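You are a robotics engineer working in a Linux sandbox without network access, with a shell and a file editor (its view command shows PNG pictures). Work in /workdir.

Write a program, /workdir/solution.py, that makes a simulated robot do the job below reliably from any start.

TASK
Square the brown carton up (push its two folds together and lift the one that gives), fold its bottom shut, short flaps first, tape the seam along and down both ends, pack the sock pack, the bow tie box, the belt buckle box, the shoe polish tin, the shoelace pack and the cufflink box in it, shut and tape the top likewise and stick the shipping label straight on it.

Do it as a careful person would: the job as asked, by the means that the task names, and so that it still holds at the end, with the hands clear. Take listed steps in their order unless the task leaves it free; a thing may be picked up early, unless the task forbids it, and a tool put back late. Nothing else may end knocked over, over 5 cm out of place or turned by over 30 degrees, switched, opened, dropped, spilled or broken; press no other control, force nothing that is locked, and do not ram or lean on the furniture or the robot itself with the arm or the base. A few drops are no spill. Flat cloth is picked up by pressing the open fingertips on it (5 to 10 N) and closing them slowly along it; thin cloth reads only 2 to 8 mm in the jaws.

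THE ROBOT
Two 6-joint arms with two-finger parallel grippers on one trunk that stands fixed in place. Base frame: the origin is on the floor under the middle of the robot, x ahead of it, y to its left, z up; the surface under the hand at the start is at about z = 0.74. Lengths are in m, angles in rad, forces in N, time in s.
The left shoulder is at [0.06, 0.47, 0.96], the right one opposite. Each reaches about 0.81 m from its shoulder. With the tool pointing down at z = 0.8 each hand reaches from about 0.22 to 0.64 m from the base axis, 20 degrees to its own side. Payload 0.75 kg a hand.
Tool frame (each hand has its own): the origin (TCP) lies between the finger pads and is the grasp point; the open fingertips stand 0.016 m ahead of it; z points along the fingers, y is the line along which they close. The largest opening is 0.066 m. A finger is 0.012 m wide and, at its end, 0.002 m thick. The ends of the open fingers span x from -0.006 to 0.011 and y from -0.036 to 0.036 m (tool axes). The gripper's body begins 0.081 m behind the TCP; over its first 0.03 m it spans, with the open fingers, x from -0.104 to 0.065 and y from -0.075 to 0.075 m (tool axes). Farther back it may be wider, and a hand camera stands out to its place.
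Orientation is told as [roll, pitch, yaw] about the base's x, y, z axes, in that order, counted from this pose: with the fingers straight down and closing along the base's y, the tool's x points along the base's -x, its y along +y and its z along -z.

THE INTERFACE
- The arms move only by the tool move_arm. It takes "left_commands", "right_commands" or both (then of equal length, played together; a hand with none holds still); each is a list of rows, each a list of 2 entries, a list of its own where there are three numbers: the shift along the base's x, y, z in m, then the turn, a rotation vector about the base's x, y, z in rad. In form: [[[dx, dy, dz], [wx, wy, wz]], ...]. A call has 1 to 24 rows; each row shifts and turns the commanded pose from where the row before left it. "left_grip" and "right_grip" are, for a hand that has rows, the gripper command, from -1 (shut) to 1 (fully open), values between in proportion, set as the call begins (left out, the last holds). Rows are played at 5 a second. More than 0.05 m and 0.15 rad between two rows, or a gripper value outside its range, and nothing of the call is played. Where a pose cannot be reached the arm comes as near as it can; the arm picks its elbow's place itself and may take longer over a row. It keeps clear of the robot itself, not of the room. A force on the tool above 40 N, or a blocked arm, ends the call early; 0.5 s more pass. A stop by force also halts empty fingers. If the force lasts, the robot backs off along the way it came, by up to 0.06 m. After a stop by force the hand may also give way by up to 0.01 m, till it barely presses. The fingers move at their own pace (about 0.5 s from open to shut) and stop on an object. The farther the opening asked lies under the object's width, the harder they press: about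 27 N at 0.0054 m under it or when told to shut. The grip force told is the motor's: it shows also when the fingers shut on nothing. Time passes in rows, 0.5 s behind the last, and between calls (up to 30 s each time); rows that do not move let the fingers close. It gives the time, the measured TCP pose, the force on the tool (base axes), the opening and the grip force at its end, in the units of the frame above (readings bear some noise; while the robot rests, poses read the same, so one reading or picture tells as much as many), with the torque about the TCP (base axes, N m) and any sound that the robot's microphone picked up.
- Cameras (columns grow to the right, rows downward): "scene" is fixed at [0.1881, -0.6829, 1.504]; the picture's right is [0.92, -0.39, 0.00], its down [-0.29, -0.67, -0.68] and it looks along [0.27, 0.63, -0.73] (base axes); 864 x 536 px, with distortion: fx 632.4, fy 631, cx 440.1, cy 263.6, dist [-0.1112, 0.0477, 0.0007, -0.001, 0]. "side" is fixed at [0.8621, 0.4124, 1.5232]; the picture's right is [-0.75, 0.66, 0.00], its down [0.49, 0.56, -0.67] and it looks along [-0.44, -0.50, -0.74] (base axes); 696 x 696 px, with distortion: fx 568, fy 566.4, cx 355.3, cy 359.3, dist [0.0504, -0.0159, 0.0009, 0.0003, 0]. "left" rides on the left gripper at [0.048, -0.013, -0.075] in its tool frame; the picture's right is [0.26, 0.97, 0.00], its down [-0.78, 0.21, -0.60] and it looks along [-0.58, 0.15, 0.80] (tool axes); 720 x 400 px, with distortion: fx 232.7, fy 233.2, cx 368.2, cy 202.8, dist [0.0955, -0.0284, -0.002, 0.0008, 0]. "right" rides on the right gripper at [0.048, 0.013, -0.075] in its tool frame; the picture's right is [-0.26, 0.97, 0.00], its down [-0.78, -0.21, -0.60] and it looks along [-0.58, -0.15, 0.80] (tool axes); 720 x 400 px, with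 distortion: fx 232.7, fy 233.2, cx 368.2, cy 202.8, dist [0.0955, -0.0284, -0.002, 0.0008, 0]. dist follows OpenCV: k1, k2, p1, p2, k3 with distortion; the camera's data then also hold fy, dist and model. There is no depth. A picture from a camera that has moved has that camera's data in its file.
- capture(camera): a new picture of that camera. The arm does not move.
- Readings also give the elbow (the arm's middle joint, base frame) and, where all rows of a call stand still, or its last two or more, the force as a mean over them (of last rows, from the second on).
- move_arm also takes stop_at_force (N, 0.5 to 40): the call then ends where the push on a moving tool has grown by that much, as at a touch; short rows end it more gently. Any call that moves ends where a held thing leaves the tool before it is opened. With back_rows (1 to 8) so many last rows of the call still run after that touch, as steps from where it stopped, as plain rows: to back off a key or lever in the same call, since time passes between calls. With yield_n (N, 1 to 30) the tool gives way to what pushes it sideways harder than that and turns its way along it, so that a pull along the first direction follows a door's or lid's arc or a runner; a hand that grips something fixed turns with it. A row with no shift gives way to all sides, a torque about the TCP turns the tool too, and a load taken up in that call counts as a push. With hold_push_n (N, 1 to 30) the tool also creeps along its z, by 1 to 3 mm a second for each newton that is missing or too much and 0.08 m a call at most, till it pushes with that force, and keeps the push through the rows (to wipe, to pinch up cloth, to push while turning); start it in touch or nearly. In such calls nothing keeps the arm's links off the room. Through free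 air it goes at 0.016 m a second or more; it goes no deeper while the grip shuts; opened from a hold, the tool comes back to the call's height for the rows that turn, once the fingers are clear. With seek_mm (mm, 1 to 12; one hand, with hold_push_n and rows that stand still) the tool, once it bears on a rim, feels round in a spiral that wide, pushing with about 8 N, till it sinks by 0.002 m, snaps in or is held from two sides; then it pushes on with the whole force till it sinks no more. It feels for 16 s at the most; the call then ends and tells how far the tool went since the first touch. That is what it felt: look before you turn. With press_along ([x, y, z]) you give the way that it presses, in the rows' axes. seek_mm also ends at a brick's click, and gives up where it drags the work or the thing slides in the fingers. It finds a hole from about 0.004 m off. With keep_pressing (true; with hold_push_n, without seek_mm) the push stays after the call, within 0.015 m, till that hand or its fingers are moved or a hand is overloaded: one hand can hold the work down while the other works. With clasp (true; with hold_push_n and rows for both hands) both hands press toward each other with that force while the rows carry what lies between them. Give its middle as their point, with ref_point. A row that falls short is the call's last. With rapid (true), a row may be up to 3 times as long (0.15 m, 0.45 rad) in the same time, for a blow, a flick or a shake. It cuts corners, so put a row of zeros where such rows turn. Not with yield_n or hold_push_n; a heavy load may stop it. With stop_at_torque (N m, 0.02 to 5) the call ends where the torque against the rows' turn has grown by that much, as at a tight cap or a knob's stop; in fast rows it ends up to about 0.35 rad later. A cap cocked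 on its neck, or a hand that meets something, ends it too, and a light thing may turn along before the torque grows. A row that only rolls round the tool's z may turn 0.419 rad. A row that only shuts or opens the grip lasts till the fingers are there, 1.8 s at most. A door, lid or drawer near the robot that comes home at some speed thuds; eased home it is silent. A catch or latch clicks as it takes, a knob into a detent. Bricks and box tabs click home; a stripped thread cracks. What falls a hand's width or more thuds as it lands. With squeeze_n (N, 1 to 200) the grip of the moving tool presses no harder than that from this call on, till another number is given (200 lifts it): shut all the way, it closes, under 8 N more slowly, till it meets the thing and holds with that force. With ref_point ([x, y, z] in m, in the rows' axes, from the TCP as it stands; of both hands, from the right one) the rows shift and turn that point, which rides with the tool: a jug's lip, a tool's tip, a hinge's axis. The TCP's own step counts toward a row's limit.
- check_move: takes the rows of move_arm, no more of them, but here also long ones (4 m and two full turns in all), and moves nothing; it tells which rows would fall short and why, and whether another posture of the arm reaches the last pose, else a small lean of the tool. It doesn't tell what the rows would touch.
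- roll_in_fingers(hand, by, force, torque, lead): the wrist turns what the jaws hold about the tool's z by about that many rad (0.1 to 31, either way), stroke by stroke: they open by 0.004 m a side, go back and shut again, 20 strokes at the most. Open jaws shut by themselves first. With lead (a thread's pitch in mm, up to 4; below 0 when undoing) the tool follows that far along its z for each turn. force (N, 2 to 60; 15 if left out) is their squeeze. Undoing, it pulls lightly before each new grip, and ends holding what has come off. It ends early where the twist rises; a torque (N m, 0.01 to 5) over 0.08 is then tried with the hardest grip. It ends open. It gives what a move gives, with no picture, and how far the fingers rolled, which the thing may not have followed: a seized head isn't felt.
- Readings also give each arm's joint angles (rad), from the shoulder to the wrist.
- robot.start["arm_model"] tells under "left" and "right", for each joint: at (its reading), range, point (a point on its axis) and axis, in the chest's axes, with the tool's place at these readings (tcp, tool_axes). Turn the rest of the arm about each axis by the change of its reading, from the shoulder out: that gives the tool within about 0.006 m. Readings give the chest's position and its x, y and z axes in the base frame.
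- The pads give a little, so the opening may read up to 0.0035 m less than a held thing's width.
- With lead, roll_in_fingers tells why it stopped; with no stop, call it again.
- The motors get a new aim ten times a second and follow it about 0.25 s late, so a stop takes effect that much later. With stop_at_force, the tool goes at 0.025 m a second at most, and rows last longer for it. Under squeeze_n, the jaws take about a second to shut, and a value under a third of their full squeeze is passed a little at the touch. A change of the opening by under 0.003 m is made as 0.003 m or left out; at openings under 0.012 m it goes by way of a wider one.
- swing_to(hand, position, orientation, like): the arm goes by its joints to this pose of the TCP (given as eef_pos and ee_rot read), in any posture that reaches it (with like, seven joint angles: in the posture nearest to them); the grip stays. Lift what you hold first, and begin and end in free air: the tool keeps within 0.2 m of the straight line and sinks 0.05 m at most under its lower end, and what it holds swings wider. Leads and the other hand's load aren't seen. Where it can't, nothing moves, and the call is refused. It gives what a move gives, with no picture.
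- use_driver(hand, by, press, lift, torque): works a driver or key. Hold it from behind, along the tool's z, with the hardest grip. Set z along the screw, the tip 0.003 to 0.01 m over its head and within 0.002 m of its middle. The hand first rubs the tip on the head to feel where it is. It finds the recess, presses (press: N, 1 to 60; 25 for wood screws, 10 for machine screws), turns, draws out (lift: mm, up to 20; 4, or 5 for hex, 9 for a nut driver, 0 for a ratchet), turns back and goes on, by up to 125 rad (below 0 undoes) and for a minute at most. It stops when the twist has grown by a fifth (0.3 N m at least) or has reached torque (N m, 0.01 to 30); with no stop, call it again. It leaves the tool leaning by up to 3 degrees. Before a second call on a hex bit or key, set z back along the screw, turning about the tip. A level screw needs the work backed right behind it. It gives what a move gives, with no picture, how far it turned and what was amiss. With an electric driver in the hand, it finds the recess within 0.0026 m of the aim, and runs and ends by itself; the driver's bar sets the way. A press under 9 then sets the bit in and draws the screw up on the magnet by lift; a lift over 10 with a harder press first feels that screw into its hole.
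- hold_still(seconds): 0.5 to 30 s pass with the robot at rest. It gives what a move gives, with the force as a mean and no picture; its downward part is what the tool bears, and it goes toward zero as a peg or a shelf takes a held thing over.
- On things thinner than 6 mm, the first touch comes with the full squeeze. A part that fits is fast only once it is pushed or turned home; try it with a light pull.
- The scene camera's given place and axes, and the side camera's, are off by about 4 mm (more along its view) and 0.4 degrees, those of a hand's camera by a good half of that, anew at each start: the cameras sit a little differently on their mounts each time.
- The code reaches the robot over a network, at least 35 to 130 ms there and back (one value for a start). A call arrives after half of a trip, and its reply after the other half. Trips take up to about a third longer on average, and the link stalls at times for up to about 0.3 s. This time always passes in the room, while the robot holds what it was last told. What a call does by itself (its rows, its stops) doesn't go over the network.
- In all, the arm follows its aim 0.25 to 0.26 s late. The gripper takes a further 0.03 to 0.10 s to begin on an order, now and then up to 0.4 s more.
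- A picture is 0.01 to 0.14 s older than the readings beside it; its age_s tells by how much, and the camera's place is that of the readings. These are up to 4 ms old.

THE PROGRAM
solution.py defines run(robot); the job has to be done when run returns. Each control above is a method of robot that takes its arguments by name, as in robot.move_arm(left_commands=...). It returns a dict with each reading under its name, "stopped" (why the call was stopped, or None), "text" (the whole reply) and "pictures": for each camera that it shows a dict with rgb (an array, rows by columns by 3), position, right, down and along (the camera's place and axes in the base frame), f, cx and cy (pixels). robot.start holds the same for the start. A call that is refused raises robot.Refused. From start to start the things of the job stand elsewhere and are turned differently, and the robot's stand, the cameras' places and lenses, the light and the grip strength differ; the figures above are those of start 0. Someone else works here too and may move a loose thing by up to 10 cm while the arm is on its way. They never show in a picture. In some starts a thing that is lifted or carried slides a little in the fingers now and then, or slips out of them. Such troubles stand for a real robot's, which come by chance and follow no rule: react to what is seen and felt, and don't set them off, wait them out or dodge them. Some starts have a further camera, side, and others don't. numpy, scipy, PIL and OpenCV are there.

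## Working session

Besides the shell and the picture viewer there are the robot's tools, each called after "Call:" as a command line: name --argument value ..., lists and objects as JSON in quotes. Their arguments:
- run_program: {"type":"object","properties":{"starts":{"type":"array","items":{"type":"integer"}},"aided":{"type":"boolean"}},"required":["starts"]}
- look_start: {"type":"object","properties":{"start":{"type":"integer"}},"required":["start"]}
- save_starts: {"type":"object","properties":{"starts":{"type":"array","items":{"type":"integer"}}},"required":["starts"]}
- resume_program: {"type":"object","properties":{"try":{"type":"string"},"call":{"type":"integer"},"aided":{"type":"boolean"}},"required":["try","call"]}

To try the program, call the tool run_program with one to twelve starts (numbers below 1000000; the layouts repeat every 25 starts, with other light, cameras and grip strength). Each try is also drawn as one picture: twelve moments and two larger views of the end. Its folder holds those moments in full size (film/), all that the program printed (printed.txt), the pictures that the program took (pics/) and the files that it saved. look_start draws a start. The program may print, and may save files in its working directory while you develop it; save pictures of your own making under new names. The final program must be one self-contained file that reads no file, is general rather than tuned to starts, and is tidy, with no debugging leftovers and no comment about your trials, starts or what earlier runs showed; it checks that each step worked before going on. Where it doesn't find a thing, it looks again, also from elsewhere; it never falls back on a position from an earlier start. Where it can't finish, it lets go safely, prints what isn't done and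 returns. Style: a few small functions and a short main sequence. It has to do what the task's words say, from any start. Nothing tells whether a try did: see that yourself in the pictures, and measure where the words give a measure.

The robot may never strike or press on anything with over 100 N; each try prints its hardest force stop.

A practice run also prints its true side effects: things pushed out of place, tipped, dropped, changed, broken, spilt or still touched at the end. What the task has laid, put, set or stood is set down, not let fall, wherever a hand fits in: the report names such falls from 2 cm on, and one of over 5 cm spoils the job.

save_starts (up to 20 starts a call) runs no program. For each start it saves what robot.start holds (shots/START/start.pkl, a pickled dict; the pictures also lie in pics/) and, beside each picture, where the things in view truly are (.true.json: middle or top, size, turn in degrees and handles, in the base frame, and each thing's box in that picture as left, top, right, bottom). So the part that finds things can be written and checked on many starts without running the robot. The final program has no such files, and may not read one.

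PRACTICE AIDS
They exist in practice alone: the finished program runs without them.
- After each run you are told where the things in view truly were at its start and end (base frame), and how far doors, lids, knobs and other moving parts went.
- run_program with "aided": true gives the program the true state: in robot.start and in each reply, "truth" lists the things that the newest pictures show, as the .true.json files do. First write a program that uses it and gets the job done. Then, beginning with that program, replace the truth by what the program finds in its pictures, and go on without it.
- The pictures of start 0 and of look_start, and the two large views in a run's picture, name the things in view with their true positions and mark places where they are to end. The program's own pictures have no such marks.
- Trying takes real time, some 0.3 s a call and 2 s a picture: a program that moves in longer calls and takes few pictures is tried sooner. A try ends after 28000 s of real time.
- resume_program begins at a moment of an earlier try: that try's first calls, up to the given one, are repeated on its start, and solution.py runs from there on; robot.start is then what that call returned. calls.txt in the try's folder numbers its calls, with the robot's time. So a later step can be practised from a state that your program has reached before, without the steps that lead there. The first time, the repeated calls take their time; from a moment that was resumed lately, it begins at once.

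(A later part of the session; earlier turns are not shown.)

```bash
cd /workdir; wc -l dev/*.py; cat dev/kin.py dev/arm.py
```

```text
   26 dev/a1.py
    7 dev/a10.py
   20 dev/a11.py
   19 dev/a12.py
   11 dev/a2.py
   15 dev/a3.py
   26 dev/a4.py
   11 dev/a5.py
   11 dev/a6.py
   25 dev/a7.py
   11 dev/a8.py
   26 dev/a9.py
  136 dev/arm.py
   65 dev/base.py
   74 dev/box.py
   20 dev/cam.py
   18 dev/cl.py
   15 dev/dry.py
   10 dev/e1.py
   11 dev/e10.py
   13 dev/e11.py
   16 dev/e12.py
   13 dev/e13.py
   16 dev/e14.py
    9 dev/e15.py
   10 dev/e16.py
    8 dev/e17.py
   23 dev/e2.py
   10 dev/e3.py
   14 dev/e4.py
   26 dev/e5.py
   14 dev/e6.py
   11 dev/e7.py
    9 dev/e8.py
   17 dev/e9.py
    9 dev/f1.py
    9 dev/fl.py
   22 dev/gun.py
   17 dev/gun_old.py
   40 dev/kin.py
   25 dev/mont.py
   33 dev/o.py
   62 dev/plan.py
   14 dev/pv.py
    4 dev/t.py
    6 dev/tv.py
   86 dev/vis.py
 1093 total
import numpy as np
from scipy.spatial.transform import Rotation as Rot
DOWN=np.diag([-1.,1,-1])
SIDE={'left':-1,'right':1}
LO=np.array([-3.054,-1.815,0.035,-3.054,-1.833,-3.054]); HI=np.array([3.054,1.222,3.107,3.054,2.199,3.054])
UPPER=np.array([0.05955,0,0.3]); FORE=0.3; WRIST=0.1997
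FLANGE=np.array([[0,0,1.],[0,1,0],[-1,0,0]])
def rx(a): c,s=np.cos(a),np.sin(a); return np.array([[1,0,0],[0,c,-s],[0,s,c]])
def ry(a): c,s=np.cos(a),np.sin(a); return np.array([[c,0,s],[0,1,0],[-s,0,c]])
def rz(a): c,s=np.cos(a),np.sin(a); return np.array([[c,-s,0],[s,c,0],[0,0,1]])
def rv(w): return Rot.from_rotvec(w).as_matrix()
def logr(R): return Rot.from_matrix(R).as_rotvec()
def unit(v): v=np.asarray(v,float); return v/np.linalg.norm(v)
def shoulder(h): return np.array([0.06,-0.47*SIDE[h],0.96])
def chain(h,q):
    s=SIDE[h]; p0=shoulder(h)
    A=rz(s*q[0]); B=A@ry(q[1]); e=p0+B@UPPER
    C=B@ry(q[2]-np.pi/2); w=e+C[:,0]*FORE
    D=C@rx(s*q[3]); E=D@ry(q[4]); F=E@rx(s*q[5])
    pts=[p0,p0,e,w,w,w]; ax=[s*A[:,2],A[:,1],B[:,1],s*C[:,0],D[:,1],s*E[:,0]]
    return w+F[:,0]*WRIST, F@FLANGE, np.array(pts), np.array(ax)
def fk(h,q): return chain(h,q)[:2]
def ik(h,p,R,near):
    s=SIDE[h]; w=p-R[:,2]*WRIST-shoulder(h)
    yaw=np.arctan2(w[1],w[0]); r=np.hypot(w[0],w[1]); d=np.hypot(r,w[2]); L=np.linalg.norm(UPPER)
    if d>L+FORE-1e-4: return None
    a=np.arccos((L*L+d*d-FORE**2)/(2*L*d)); b=np.arccos((L*L+FORE**2-d*d)/(2*L*FORE))
    off=np.arctan2(UPPER[0],UPPER[2])
    q1=np.pi/2-np.arctan2(w[2],r)-a-off; q2=np.pi-b+off
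    M=(rz(yaw)@ry(q1+q2-np.pi/2)).T@R@FLANGE.T
    best=None
    for g in (1,-1):
        q4=g*np.arccos(np.clip(M[0,0],-1,1)); q3=np.arctan2(g*M[1,0],-g*M[2,0]); q5=np.arctan2(g*M[0,1],g*M[0,2])
        q=np.array([s*yaw,q1,q2,s*q3,q4,s*q5])
        if best is None or np.abs(q-near).sum()<np.abs(best-near).sum(): best=q
    return best
def joints(r,h): return np.delete(np.array(r[h+'_joint angles']),2)
def pose(r,h): return np.array(r[h+'_eef_pos']), Rot.from_euler('xyz',r[h+'_ee_rot']).as_matrix()@DOWN
def tool(z,y):
    z=unit(z); y=unit(y-z*np.dot(y,z)); return np.column_stack([np.cross(y,z),y,z])
FRICTION=np.array([5.,13,10,5,3,7])*1e-3; GIVE=np.array([12.5,6,4,13,7,20])*1e-3
class Unreachable(Exception): pass
class Arm:
    push=np.zeros(3); pushed=np.zeros(3); lever=np.zeros(3); grip=1; held=np.zeros((0,4))
    def __init__(s,name,r):
        s.name=name; s.q=joints(r,name); s.way=np.zeros(6); s.bias=np.zeros(6); s.cal=np.zeros(18); s.sent=(pose(r,name)[0]+[0,0,0.008],DOWN); s.load=None
    def true(s,q=None,cal=None):
        c=s.cal if cal is None else cal; p,R=fk(s.name,(s.q if q is None else q)+c[:6]); o=shoulder(s.name); B=rv(c[9:12])
        return o+B@(p-o)+c[6:9],B@R
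    def solve(s,P,near=None):
        c=s.cal; o=shoulder(s.name); B=rv(c[9:12]).T; q=ik(s.name,o+B@(P[0]-c[6:9]-o),B@P[1],(s.q if near is None else near)+c[:6])
        if q is None: raise Unreachable(f'{s.name} {P[0]}')
        q=q-c[:6]
        if (q<LO+0.03).any() or (q>HI-0.03).any() or q[2]<0.5: raise Unreachable(f'{s.name} {P[0]} {q}')
        return q
    def follow(s,P,q0):
        try:
            q=s.solve(P,q0)
            if np.abs(q-q0).max()<0.3: return q
        except Unreachable:
            if abs(q0[4])>0.3: raise
        q=q0.copy()
        for _ in range(6):
            p,R=s.true(q); _,_,pts,ax=chain(s.name,q+s.cal[:6]); J=np.vstack([np.cross(ax,p-pts).T*1000,ax.T*60,np.eye(6)*3])
            q=np.clip(q+np.linalg.lstsq(J,np.concatenate([(P[0]-p)*1000,logr(P[1]@R.T)*60,(q0-q)*3]),rcond=None)[0],LO+0.03,HI-0.03)
        p,R=s.true(q)
        if np.linalg.norm(p-P[0])>0.002 or np.linalg.norm(logr(P[1]@R.T))>0.06: raise Unreachable(f'{s.name} {P[0]} {q}')
        return q
    def track(s,poses,step=0.03,turn=0.1,q=None):
        q=s.q if q is None else q; a=s.true(q); out=[]
        for b in poses:
            d=b[0]-a[0]; t=logr(b[1]@a[1].T); n=int(max(np.linalg.norm(d)/step,np.linalg.norm(t)/turn))+1
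            for k in range(1,n+1): q=s.follow((a[0]+d*k/n,rv(t*k/n)@a[1]),q); out.append(q)
            a=b
        return out
    def sweep(s,q,start=None):
        a=s.q if start is None else start; n=int(np.abs(q-a).max()/0.1)+1
        return [a+(q-a)*k/n for k in range(1,n+1)]
    def sag(s,q):
        p,R,pts,ax=chain(s.name,q); tau=lambda P: np.cross(P-pts,[0,0,-1.]).__mul__(ax).sum(1)
        out=tau(p-0.1*R[:,2])*[0,0.055,0.0,0.16,0.12,0]
        if s.load is not None: out+=tau(p+R@s.load[0])*s.load[1]*GIVE
        return out
    def aim(s,q,part=1):
        d=q-s.q; s.way=np.clip(s.way+d/0.002,-1,1); s.q=q; p,R,pts,ax=chain(s.name,q); F=np.array(s.pushed)*(1-part)+np.array(s.push)*part
        if part==1: s.pushed=s.push
        return fk(s.name,np.clip(q+FRICTION*s.way-s.sag(q)+s.bias+GIVE*(np.cross(ax,p+R@s.lever-pts)@F),LO+0.005,HI-0.005))
    def read(s,r): return ik(s.name,*pose(r,s.name),joints(r,s.name))
class Rig:
    def __init__(s,robot):
        s.robot=robot; s.r=robot.start; s.L=Arm('left',s.r); s.R=Arm('right',s.r); s.arms={'left':s.L,'right':s.R}; s.fixed={n:np.zeros(6) for n in ('scene','side') if n in s.r['pictures']}
    def other(s,a): return s.L if a is s.R else s.R
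    def call(s,name,**kw):
        for h,a in s.arms.items(): a.grip=kw.get(h+'_grip',a.grip)
        r=getattr(s.robot,name)(**kw)
        if 'clock' in r: s.r=r
        return r
    def play(s,left=None,right=None,**kw):
        paths={a:list(p) for a,p in ((s.L,left),(s.R,right)) if p is not None}; n=max(len(p) for p in paths.values()); rows={a:[] for a in paths}
        for k in range(n):
            goal={a:a.aim(p[min(k,len(p)-1)],(k+1)/n) for a,p in paths.items()}
            delta={a:(g[0]-a.sent[0],logr(g[1]@a.sent[1].T)) for a,g in goal.items()}
            m=int(max(max(np.linalg.norm(d)/0.049,np.linalg.norm(t)/0.148) for d,t in delta.values()))+1
            for a,(d,t) in delta.items(): rows[a]+=[[(d/m).tolist(),(t/m).tolist()]]*m; a.sent=goal[a]
        for k in range(0,len(rows[a]),24):
            r=s.call('move_arm',**{a.name+'_commands':v[k:k+24] for a,v in rows.items()},**kw)
            if r['stopped'] or 'out of reach' in r['text']:
                for a in paths: a.sent=pose(r,a.name); a.q=a.read(r); a.way[:]=0; a.push=a.pushed=np.zeros(3)
                return False
        return True
    def go(s,left=None,right=None,step=0.03,turn=0.1,**kw):
        t={a.name:a.track(p if isinstance(p,list) else [p],step,turn) for a,p in ((s.L,left),(s.R,right)) if p is not None}
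        return s.play(**t,**kw)
    def settle(s,*arms,tol=0.002,tries=3):
        for _ in range(tries):
            todo={}
            for a in arms:
                q=a.read(s.r); e=a.q-q; (p,R),(p2,R2)=a.true(),a.true(q)
                if np.linalg.norm(p-p2)<tol and np.linalg.norm(logr(R@R2.T))<tol*5: continue
                big=np.abs(e)>0.0015; a.bias+=np.clip(e,-0.03,0.03)*big; a.way=np.where(big,np.where(a.way*e<0,0.7*np.sign(e),a.way),a.way); todo[a.name]=[a.q]
            if not todo: return
            s.play(**todo)
    def swing(s,a,q):
        g=a.aim(q); e=Rot.from_matrix(g[1]@DOWN.T).as_euler('xyz')
        s.call('swing_to',hand=a.name,position=g[0].tolist(),orientation=e.tolist(),like=np.insert(q,2,0).tolist()); a.sent=g
    def slew(s,a,goal):
        """Straight joint move; rows can't pass through the stretched wrist, so the arm swings there."""
        path=a.sweep(goal)
        while path:
            bent=lambda q:abs(q[4])>0.3; n=next((k for k,q in enumerate(path) if not bent(q)),len(path))
            if n and bent(a.q):
                if not s.play(**{a.name:path[:n]}): return False
            else:
                n=min(next((k+1 for k,q in enumerate(path) if bent(q)),len(path)),10); s.swing(a,path[n-1])
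            path=path[n:]
        return True
    def at(s,a): return a.true(a.read(s.r))
    def shoot(s,name):
        c=dict(s.call('capture',camera=name)['pictures'][name],name=name)
        if name in SIDE: c['q']=s.arms[name].read(s.r); c['read']=pose(s.r,name)
        return c
    def camera(s,c,cal=None):
        if c['name'] in SIDE:
            a=s.arms[c['name']]; cal=a.cal if cal is None else cal; p,R=a.true(c['q'],cal); p0,R0=c['read']; o=R0.T@(np.array(c['position'])-p0)+cal[12:15]
            A=R@rv(cal[15:18])@R0.T@caxes(c); return dict(c,position=p+R@o,right=A[:,0],down=A[:,1],along=A[:,2])
        cal=s.fixed[c['name']] if cal is None else cal
        return moved(c,rv(cal[3:]),cal[:3],np.array(c['position']))
    def look(s,name): return s.camera(s.shoot(name))
HAND_CAM={'left':np.array([0.048,-0.013,-0.075]),'right':np.array([0.048,0.013,-0.075])}
def view_pose(h,target,eye,roll):
    """tool pose whose camera, at eye, has target a little above the fingers"""
    look=unit(target-eye); s=unit(np.cross([0,0,1.],(target-shoulder(h))*[1,1,0])); R=tool(look,s)@rz(roll)@ry(0.5)
    return eye-R@HAND_CAM[h],R
PARK={'left':np.array([-0.1,-0.35,1.9,0,1.4,0]),'right':np.array([-0.1,-0.35,1.9,0,1.4,0])}
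ARM_SIGMA=np.array([.015,.015,.015,.05,.05,.04]+[.008]*3+[.008]*3+[.002]*3+[.004]*3); FIXED_SIGMA=np.array([.005]*3+[.006]*3)
def flat_boxes(x): return carton_boxes(np.array([x[0],x[1],TABLE+BOARD]),rz(x[2]),np.radians(2.2))
def calibrate(rig,flat):
    mid=np.array([flat[0],flat[1],TABLE])+rz(flat[2])@[0,-0.085,0]; shots=[]
    for a in (rig.R,rig.L):
        u=unit((mid-shoulder(a.name))*[1,1,0]); v=np.cross([0,0,1.],u); far=np.linalg.norm((mid-shoulder(a.name))[:2])
        for back,side,up,roll in [(0.10,0,0.33,0),(0.12,0.1,0.28,1.3),(0.22,0.12,0.24,0.3),(0.22,-0.12,0.24,-0.3),(0.12,-0.1,0.28,-1.3),(0.0,0,0.27,-2.2),(0.26,0,0.22,0)]:
            for extra in (0,0.04,0.08,0.12,0.16,0.2,0.25,0.3):
                try:
                    eye=mid-u*(back+extra)+v*side+[0,0,up]; eye[0]=min(eye[0],0.52); P=view_pose(a.name,mid,eye,roll); q=a.solve(P,np.array([0,0,1.5,0,1,0]))
                    if q[2]>0.8: break
                except Unreachable: q=None
            if q is None: continue
            rig.play(**{a.name:a.sweep(q)}); shots.append(rig.shoot(a.name))
        rig.play(**{a.name:a.sweep(PARK[a.name])})
    shots+=[rig.shoot(n) for n in rig.fixed]
    part={'left':slice(3,21),'right':slice(21,39),'scene':slice(39,45),'side':slice(45,51)}; sigma=np.concatenate([[.02,.02,.05],ARM_SIGMA,ARM_SIGMA,FIXED_SIGMA,FIXED_SIGMA])
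    x,inl,n,sd=fit(np.concatenate([flat,np.zeros(48)]),sigma,flat_boxes,[(card_map(c),lambda x,c=c:rig.camera(c,x[part[c['name']]])) for c in shots],(35,20,8,4,3))
    for h in SIDE: rig.arms[h].cal=x[part[h]]
    for k in rig.fixed: rig.fixed[k]=x[part[k]]
    log('calib',x[:3],inl,n,'\n',np.round(x[3:21]*1000),'\n',np.round(x[21:39]*1000),'\n',np.round(x[39:]*1000))
    return x[:3]
```

```bash
cd /workdir; cat dev/plan.py dev/box.py dev/gun.py dev/f1.py dev/base.py dev/mk.sh
```

```text
FINGER=np.array([[.002,.002,.012,.005],[.001,.005,-.002,.010],[0,.008,-.02,.016],[.012,.011,-.043,.016],[-.012,.011,-.043,.016],[0,.01,-.065,.021]])
PALM=np.array([[0,y,-.086,.023] for y in (-.058,-.03,0,.03,.058)]+[[0,0,-.115,.04],[0,.03,-.115,.028],[0,-.03,-.115,.028],[0,0,-.16,.035],[0,0,-.2,.042],[-.094,0,-.112,.033],[-.055,0,-.125,.02],[.055,0,-.08,.016],[.04,0,-.095,.016]])
def block(lo,hi): lo,hi=np.array(lo,float),np.array(hi,float); return (lo+hi)/2,np.eye(3),(hi-lo)/2
ROOM=[block([-1,-2,0],[2,2,.82]),block([.69,-2,0],[2,2,1.06]),block([-.5,-.62,0],[.16,.62,.83])]
def body(arm,q):
    """Spheres (x, y, z, radius) that cover the arm, its hand and what the hand holds."""
    p,R,pts,_=chain(arm.name,q+arm.cal[:6]); f=FINGER+[0,0.0165*(arm.grip+1),0,0]; hand=np.vstack([f,f*[1,-1,1,1],PALM,arm.held])
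    s=np.linspace(0,1,7)[:-1,None]; links=np.vstack([pts[2]+(pts[3]-pts[2])*s,pts[2]+(pts[0]-pts[2])*s[1:4]])
    return np.vstack([np.column_stack([p+hand[:,:3]@R.T,hand[:,3]]),np.column_stack([links,np.full(len(links),.042)])])
def stack(boxes): return tuple(np.array([b[k] for b in boxes]) for k in range(3))
def gaps(spheres,boxes):
    m,M,h=boxes; d=np.abs(np.einsum('sbi,bij->sbj',spheres[:,None,:3]-m,M))-h
    return np.linalg.norm(np.maximum(d,0),axis=2)+np.minimum(d.max(2),0)-spheres[:,3:]
def apart(a,b): return (np.linalg.norm(a[:,None,:3]-b[None,:,:3],axis=2)-a[:,3:]-b[:,3]).min()
def route(arm,goal,other,boxes,margin=0.025,start=None):
    """Corners of a joint path to goal that keeps clear of the boxes and of the other arm."""
    start=arm.q if start is None else start; boxes=stack(ROOM+boxes); them=body(other,other.q); rng=np.random.default_rng(0)
    def room(q): s=body(arm,q); return np.append(gaps(s,boxes).min(0),apart(s,them)-0.015)
    ends=[(q,room(q)) for q in (start,goal)]
    def free(q):
        need=np.minimum.reduce([np.minimum(margin,r-0.004+0.03*np.abs(q-e).max()) for e,r in ends])
        return (room(q)>=need).all()
    def clear(a,b):
        n=int(np.abs((b-a)*[1,1,1,.5,.6,.35]).max()/0.035)+1
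        return all(free(a+(b-a)*k/n) for k in sorted(range(1,n+1),key=lambda k:-(k&-k)))
    way=[start,goal]
    if not clear(start,goal):
        trees=[[(start,None)],[(goal,None)]]; way=None
        for k in range(1500):
            A,B=trees[k%2],trees[1-k%2]; q=start+(goal-start)*rng.random()+rng.normal(size=6)*[.3,.35,.3,.5,.5,.5]*(1+k/300)+[0,-.25,0,0,0,0]
            q=np.clip(q,LO+[1.6,.7,.55,.05,.05,.05],HI-[1,.05,.3,.05,.05,.05]); a=min(A,key=lambda n:np.abs(n[0]-q).sum())
            q=a[0]+(q-a[0])*min(1,rng.uniform(0.15,1.5)/np.abs(q-a[0]).max())
            if not clear(a[0],q): continue
            A.append((q,a)); b=min(B,key=lambda n:np.abs(n[0]-q).sum())
            if clear(q,b[0]):
                back=lambda n:[n[0]]+(back(n[1]) if n[1] else []); way=(back(A[-1])[::-1]+back(b))[::1-2*(k%2)]; break
        if way is None: raise Unreachable(f'no free way for the {arm.name} arm')
        for _ in range(2):
            way=[q for a,b in zip(way,way[1:]) for q in (a,(a+b)/2)]+[goal]; i=0
            while i<len(way)-2:
                j=next(j for j in range(len(way)-1,i,-1) if j==i+1 or clear(way[i],way[j])); way=way[:i+1]+way[j:]; i+=1
    return way[1:]
BRANCHES=np.array([[0,0,1.5,0,1,0],[0,0,1.5,0,-1,0],[0,0,1.5,2,1,-2],[0,0,1.5,-2,1,2],[0,0,1.5,2,-1,-2],[0,0,1.5,-2,-1,2],[0,0,1.5,2,1,2],[0,0,1.5,-2,1,-2]])
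def posture(arm,poses):
    """Joints for the first pose from which all the poses can be followed, and the whole joint path."""
    best=None; seen=[]; err=None
    for near in BRANCHES:
        try:
            q=arm.solve(poses[0],near)
            if any(np.abs(q-o).max()<0.01 for o in seen): continue
            seen.append(q); t=np.array([q]+arm.track(poses[1:],q=q))
        except Unreachable as e: err=e; continue
        c=np.abs(np.diff(t,axis=0)).sum()+0.3*np.abs(q-arm.q).sum()+0.5*np.abs(t[:,3]).max()
        if best is None or c<best[0]: best=(c,t)
    if best is None: raise err
    return best[1]
def travel(rig,arm,poses,boxes,**kw):
    """Bring an arm through free air to the first of the poses (or to given joints)."""
    goal=poses if isinstance(poses,np.ndarray) else posture(arm,poses)[0]
    arm.bias=np.zeros(6); arm.push=np.zeros(3)
    if kw: rig.play(**{arm.name:[arm.q]*3},**kw)
    return all(rig.slew(arm,q) for q in route(arm,goal,rig.other(arm),boxes))
X,Y,Z=np.eye(3); rad=np.radians
BENCH=np.array([0.385,-0.07,rad(55)])
TIPS=np.array([[x,y,0.016] for x in (-0.004,0.007) for y in (-0.002,0.002)])
def up(P,z): return P[0]+Z*z,P[1]
def poke(P,n,M):
    """Pose in which the shut fingertips, turned as M, touch the point P of a face with the outward normal n."""
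    c=M@[0.0015,0,0.016]; return P-c-n*((TIPS@M.T-c)@n).min(),M
def attitude(spin,across,along):
    """Hand pointing down, spun by some degrees and slanted by two slopes."""
    return tool([across,along,-1],rz(rad(spin))@Y)
class Carton:
    """The standing carton. Its frame lies in the middle of the upper rim: x across the seam, y along it."""
    def __init__(s,place,legs):
        s.place=np.array(place,float); s.legs=legs; s.long=s.short=0; s.rim=TABLE+TALL+(FLAP+0.001 if legs else BOARD)
    def at(s,p,M=np.eye(3)):
        K=rz(s.place[2]); return np.array([*s.place[:2],s.rim])+K@p,K@M
    def boxes(s,place=None,corner=np.pi/2):
        x=s.place if place is None else place; R=rz(x[2])@ry(np.pi/2); middle=np.array([*x[:2],s.rim-TALL/2])
        return carton_boxes(middle-R@[0,-np.cos(corner),np.sin(corner)]*SHORT/2,R,corner,rad([s.long,s.short]*2),[0 if s.legs else np.pi/2]*4)
    def flap(s,out,angle,M,face=1):
        """Fingertip pose on the flap of the wall that faces `out`, and the way to push it."""
        f=rad(angle); n=face*(np.sin(f)*Z+np.cos(f)*out); hinge=out*[SHORT+BOARD,LONG+BOARD,0]/2-Z*0.004*abs(out[1])
        spot=hinge+np.interp(angle,[0,90,130],[0.064,0.052,0.045])*(np.cos(f)*Z-np.sin(f)*out)+n*BOARD/2
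        return s.at(*poke(spot,n,M)),-rz(s.place[2])@n
def raised(arm,P,height):
    """A pose above P, leant towards the shoulder if the arm needs that."""
    axis=unit(np.cross(P[0]-shoulder(arm.name),Z))
    for lean in np.arange(0,0.7,0.1):
        Q=P[0]+Z*height,rv(axis*lean)@P[1]
        if np.linalg.norm(Q[0]-Q[1][:,2]*WRIST-shoulder(arm.name))<0.58: break
    return Q
def flap_hand(box,kind,hand,angle):
    """Pose and push of one hand while both bend a pair of flaps."""
    s=-SIDE[hand]
    if kind=='long': return box.flap(s*X,angle,attitude(170,-0.7,-0.42) if s>0 else attitude(-10,0.55,0.3))
    part=lambda *v:np.interp(angle,[0,90,160],v)
    return box.flap(s*Y,angle,attitude(100,0,-part(0.45,0.25,-0.06)) if s>0 else attitude(-90,part(0.45,0.1,0),part(0.3,0.25,-0.04)))
def bend(rig,box,kind,angles,force):
    way={h:[flap_hand(box,kind,h,a) for a in angles] for h in SIDE}
    for h,a in rig.arms.items(): a.push=force*way[h][-1][1]
    return rig.go(**{h:[w[0] for w in way[h]] for h in SIDE},step=0.01)
def reach_flaps(rig,box,kind,first,last):
    for h,a in rig.arms.items():
        way=[flap_hand(box,kind,h,f)[0] for f in np.linspace(first,last,12)]
        travel(rig,a,[raised(a,way[0],0.05)]+way,box.boxes(),**{h+'_grip':-1})
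    bend(rig,box,kind,[first],0); rig.settle(rig.L,rig.R)
def lift_hands(rig,height):
    rig.go(**{h:raised(a,a.true(),height) for h,a in rig.arms.items()})
def fold_short(rig,box):
    reach_flaps(rig,box,'short',box.short-35,160); bend(rig,box,'short',range(box.short-20,21,10),2); bend(rig,box,'short',range(30,91,15),3)
    bend(rig,box,'short',[105,120,135],4); bend(rig,box,'short',[148,160],4.5); snap(rig,'deep'); rig.call('hold_still',seconds=6)
    bend(rig,box,'short',range(150,59,-15),0); lift_hands(rig,0.07); box.short=90
def fold_long(rig,box):
    reach_flaps(rig,box,'long',box.long-25,90)
    for angles,force in ((range(box.long-10,21,10),3),([30,45],4),([60,75],5),([85,90],7)): bend(rig,box,'long',angles,force)
    snap(rig,'long'); rig.call('hold_still',seconds=6); bend(rig,box,'long',[90,75,60,45],0); lift_hands(rig,0.05); box.long=53
def flap_pinch(box,angle=0,lift=0):
    """The right hand's pose that pinches the nearer long flap from above."""
    bent=ry(rad(angle)); return box.at(bent@Z*(0.055+lift)-X*(SHORT+BOARD)/2,bent@attitude(-90,0,0.35))
def set_up(rig,box):
    """Carry the open carton by a flap to where both hands can work on it, and bend its long flaps outward."""
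    L,R=rig.L,rig.R; start=box.place.copy(); way=[]
    for part,lift in [(0,0.06),(0,0)]+[(k/6,0.012) for k in range(7)]+[(1,0)]:
        box.place=start+(BENCH-start)*part; way.append(flap_pinch(box,0,lift))
    box.place=start; ahead=way+[Carton(BENCH,box.legs) and flap_pinch(Carton(BENCH,box.legs),-40)]
    travel(rig,R,ahead,box.boxes(),right_grip=0); rig.go(right=way[1],step=0.015); rig.settle(R)
    rig.play(right=[R.q]*4,right_grip=-1); rig.go(right=way[2:],step=0.012); rig.settle(R); box.place=BENCH.copy()
    def inside(angle):
        (p,M),push=box.flap(X,angle,attitude(-90,-0.3,-0.5),-1); return (p-rz(box.place[2])@Y*0.01,M),push
    travel(rig,L,[raised(L,inside(35)[0],0.05)]+[inside(f)[0] for f in (35,0,-40)],box.boxes(),left_grip=-1); rig.go(left=[inside(35)[0],inside(15)[0]],step=0.012)
    L.push=2*inside(-40)[1]; angles=range(0,-41,-8)
    rig.go(left=[inside(f)[0] for f in angles],right=[flap_pinch(box,f) for f in angles],step=0.015); snap(rig,'bent'); rig.call('hold_still',seconds=3); L.push=0*Z
    rig.go(left=[inside(f)[0] for f in (-30,-20,0,15)],right=[flap_pinch(box,f) for f in (-32,-25,-21,-21)],step=0.015); box.long=-21
    rig.play(right=[R.q]*4,right_grip=0); rig.go(left=raised(L,L.true(),0.05),right=flap_pinch(box,-21,0.06))
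GUN_GRIP=np.array([-0.188,0.034,-0.003]); GUN_HOLD=ry(-rad(37))@DOWN@rz(np.pi)
GUN_BODY=np.array([[0,0,0,.03],[-.103,.059,0,.06],[-.045,.025,0,.035],[-.24,.034,0,.016],[-.285,.034,0,.016]])
def holding_gun(p,G): return p+G@GUN_GRIP,G@GUN_HOLD
def gun_way(arm,origin,yaw,heights):
    """Poses that take the lying gun by its handle, turned by a few degrees if the wrist needs that."""
    for turn in (0,4,-4,7,-7,10,-10):
        p,M=holding_gun(origin,rz(yaw)); way=[(p+Z*h,rz(rad(turn))@M) for h in heights]
        try: q=posture(arm,way)
        except Unreachable: continue
        if np.abs(q[:,[3,5]]).max()<2.9: log('## gun turn',turn,q[[0,-1]]); return way,q[0]
    raise Unreachable('the tape gun')
def take_gun(rig,gun,obstacles):
    R=rig.R; way,q=gun_way(R,*gun,(0.05,0)); travel(rig,R,q,obstacles,right_grip=0.6); rig.go(right=way[1],step=0.01); rig.settle(R)
    rig.play(right=[R.q]*5,right_grip=-1); R.load=((np.array([-0.11,0.045,0])-GUN_GRIP)@GUN_HOLD,3.0); rig.go(right=up(way[1],0.07),step=0.012)
    R.lever=-GUN_GRIP@GUN_HOLD; R.held=np.column_stack([(GUN_BODY[:,:3]-GUN_GRIP)@GUN_HOLD,GUN_BODY[:,3]])
def roller(box,along,height,lean,across=0):
    """Hand pose that puts the roller's middle there over the seam, with the handle leant forward by some degrees."""
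    G=rx(-rad(lean))@np.column_stack([-Z,-Y,-X]); return holding_gun(*box.at(np.array([across,along,height+BOARD/2]),G))
def gstate(rig,tag,cams=('scene','side')):
    snap(rig,tag,cams); g=NOW.get('blue tape gun'); p,Rm=rig.at(rig.R)
    if g:
        G=Rm@GUN_HOLD.T; h=G.T@(np.array(g['handles'][0])-p)+GUN_GRIP; c=G.T@(np.array(g['centre'])-p)+GUN_GRIP; log('  ## @@',tag,'handle in G',np.round(h,3),'centre',np.round(c,3),'w',rig.r['right_width'])
def run(robot):
    rig,d=restore(robot,'033','stand'); box=Carton([.396,-.081,0],True); L,R=rig.L,rig.R
    set_up(rig,box); true_place(rig,box,'spread'); fold_short(rig,box); true_place(rig,box,'short')
    fold_long(rig,box); true_place(rig,box,'open'); checkpoint(rig,'open',box=box.__dict__)
    M=tool([0,-1,-1],X); hold=lambda h:box.at(*poke(np.array([0,0.08,h+BOARD/2]),Z,M))
    travel(rig,R,PARK['right'],box.boxes()); travel(rig,L,[hold(0.08),hold(0)],box.boxes(),left_grip=1); L.push=-12*Z; rig.go(left=hold(0),step=0.01); box.long=90; true_place(rig,box,'hold')
    take_gun(rig,(np.array([0.587,-0.481,0.769]),rad(5)),box.boxes()); gstate(rig,'lifted')
    way=[roller(box,-0.14,0.03,-8),roller(box,-0.15,-0.06,-8),roller(box,-0.12,0.011,-8),roller(box,0,0.011,0),roller(box,0.12,0.011,63),roller(box,0.15,-0.06,63)]
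    travel(rig,R,way,box.boxes()); rig.settle(R); gstate(rig,'ready',['side','scene','left']); checkpoint(rig,'ready',box=box.__dict__)
import sys, os, pickle, json, glob, time
LOG=open('log.txt','w')
def log(*a):
    print(*a,file=LOG); LOG.flush()
np.set_printoptions(precision=4,suppress=True,linewidth=200)
TRUTH={}; NOW={}; COUNT=[0]; REC=[]
_call=Rig.call
def _logged(s,name,**kw):
    COUNT[0]+=1; r=_call(s,name,**kw)
    NOW.clear()
    for t in r.get('truth',[]): TRUTH[t['name']]=t; NOW[t['name']]=t
    if name=='capture': log(COUNT[0],'capture',kw['camera']); return r
    REC.append((COUNT[0],name,{h:(a.q.copy(),a.way.copy(),a.bias.copy(),a.sent,a.read(r) if 'clock' in r else None,a.load,r.get(h+'_force'),r.get(h+'_moment')) for h,a in s.arms.items()}))
    for h,a in s.arms.items():
        if h+'_commands' in kw or kw.get('hand')==h:
            q=a.read(r)
            if q is None: q=joints(r,h)
            p,R=a.true(q); p0,R0=a.true()
            log(COUNT[0],h[0],'at',np.round(p,3),'err',np.round((p-p0)*1000).astype(int),'rot',np.round(logr(R@R0.T)*1000).astype(int),'F',r[h+'_force'],'w',r[h+'_width'],'q',np.round(q,2))
    extra=[l for l in r['text'].split('\n') if not l.startswith(('left_','right_','chest','clock','left joints allow','right joints allow','stops so far'))]
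    if extra: log('   !!',extra)
    return r
Rig.call=_logged
def state(tag=''):
    f=lambda *ns:' '.join(('%g'%NOW['brown carton '+n]['now'] if 'brown carton '+n in NOW else '.') for n in ns); c=NOW.get('brown carton'); g=NOW.get('blue tape gun')
    W=('front','left','back','right')
    log('  ##',COUNT[0],tag,c and (c['centre'],c['yaw'],c['tilt']),'inside',NOW.get('brown carton inside',{}).get('top'),'| wall',f('right wall','left wall'),'| bot',f(*[w+' bottom flap' for w in W]),'| top',f(*[w+' top flap' for w in W]),'| gun',g and (g['centre'],g['yaw'],g['tilt'],g.get('handles')))
def snap(rig,tag='',cams=('scene','side')):
    seen={}
    for c in cams:
        if c in SIDE or c in rig.fixed: rig.shoot(c); seen.update(NOW)
    NOW.update(seen); state(tag)
def checkpoint(rig,tag,**data):
    robot=rig.robot; rig.robot=None; r=rig.r; rig.r={k:v for k,v in r.items() if k!='pictures'}
    pickle.dump((COUNT[0],{k:(v.__dict__ if isinstance(v,Arm) else v) for k,v in rig.__dict__.items() if k!='arms'},data,TRUTH),open(f'ck_{tag}.pkl','wb')); rig.robot=robot; rig.r=r
    pickle.dump(REC,open('rec.pkl','wb')); log('CHECKPOINT',tag,COUNT[0])
def restore(robot,run,tag):
    f=sorted(glob.glob(f'/workdir/runs/{run}*/ck_{tag}.pkl'))[0]; n,d,data,T=pickle.load(open(f,'rb')); COUNT[0]=n; TRUTH.update(T)
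    rig=Rig.__new__(Rig); rig.__dict__.update(d); rig.robot=robot
    for k in 'LR': a=Arm.__new__(Arm); a.__dict__.update(d[k]); setattr(rig,k,a)
    rig.arms={'left':rig.L,'right':rig.R}; return rig,data
rad=np.radians; deg=np.degrees
def tip(P,R,y=0): return (np.array(P,float)-R@[0.002,y,0.016],R)
def up(P,z): return (P[0]+[0,0,z],P[1])
def branch(a,poses):
    best=None
    for near in ([0,0,1.5,0,1,0],[0,0,1.5,0,-1,0],[0,0,1.5,2,1,-2],[0,0,1.5,-2,1,2],[0,0,1.5,2,-1,-2],[0,0,1.5,-2,-1,2]):
        try: q=a.solve(poses[0],np.array(near,float)); t=np.array([q]+a.track(poses[1:],q=q))
        except Unreachable as e: err=e; continue
        c=np.abs(np.diff(t,axis=0)).sum()+0.3*np.abs(q-a.q).sum()
        if best is None or c<best[0]: best=(c,q)
    if best is None: raise err
    return best[1]
def clutter():
    out=[]
    for n,t in TRUTH.items():
        if 'carton' in n or 'centre' not in t or 'size' not in t or 'gun' in n or 'label' in n and 'feeder' not in n: continue
        out.append((np.array(t['centre']),rz(rad(t.get('yaw',0))),np.array(t['size'])/2))
    return out+[block([.68,-.5,.74],[1,.1,1.03]),block([.27,-.5,.74],[.61,-.36,.8])]
def true_place(rig,box,tag=''):
    """dev: carton place from the truth"""
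    snap(rig,tag); c=NOW['brown carton']; g=lambda n:np.array(NOW['brown carton '+n]['centre'])
    w=NOW.get('brown carton inside'); m=np.array(w['top'][:2]); psi=rad((c['yaw']+90+60)%180-60)
    if 'brown carton back wall' in NOW: m=(g('back wall')+c['centre'])[:2]/2
    log('  ## place',np.round(m,3),round(deg(psi),1),'was',np.round(box.place[:2],3),round(deg(box.place[2]),1)); box.place=np.array([*m,psi])
#!/bin/bash
cd /workdir; cat dev/kin.py dev/cam.py dev/vis.py dev/arm.py dev/plan.py dev/base.py "$@" > solution.py; python3 -m py_compile solution.py
```

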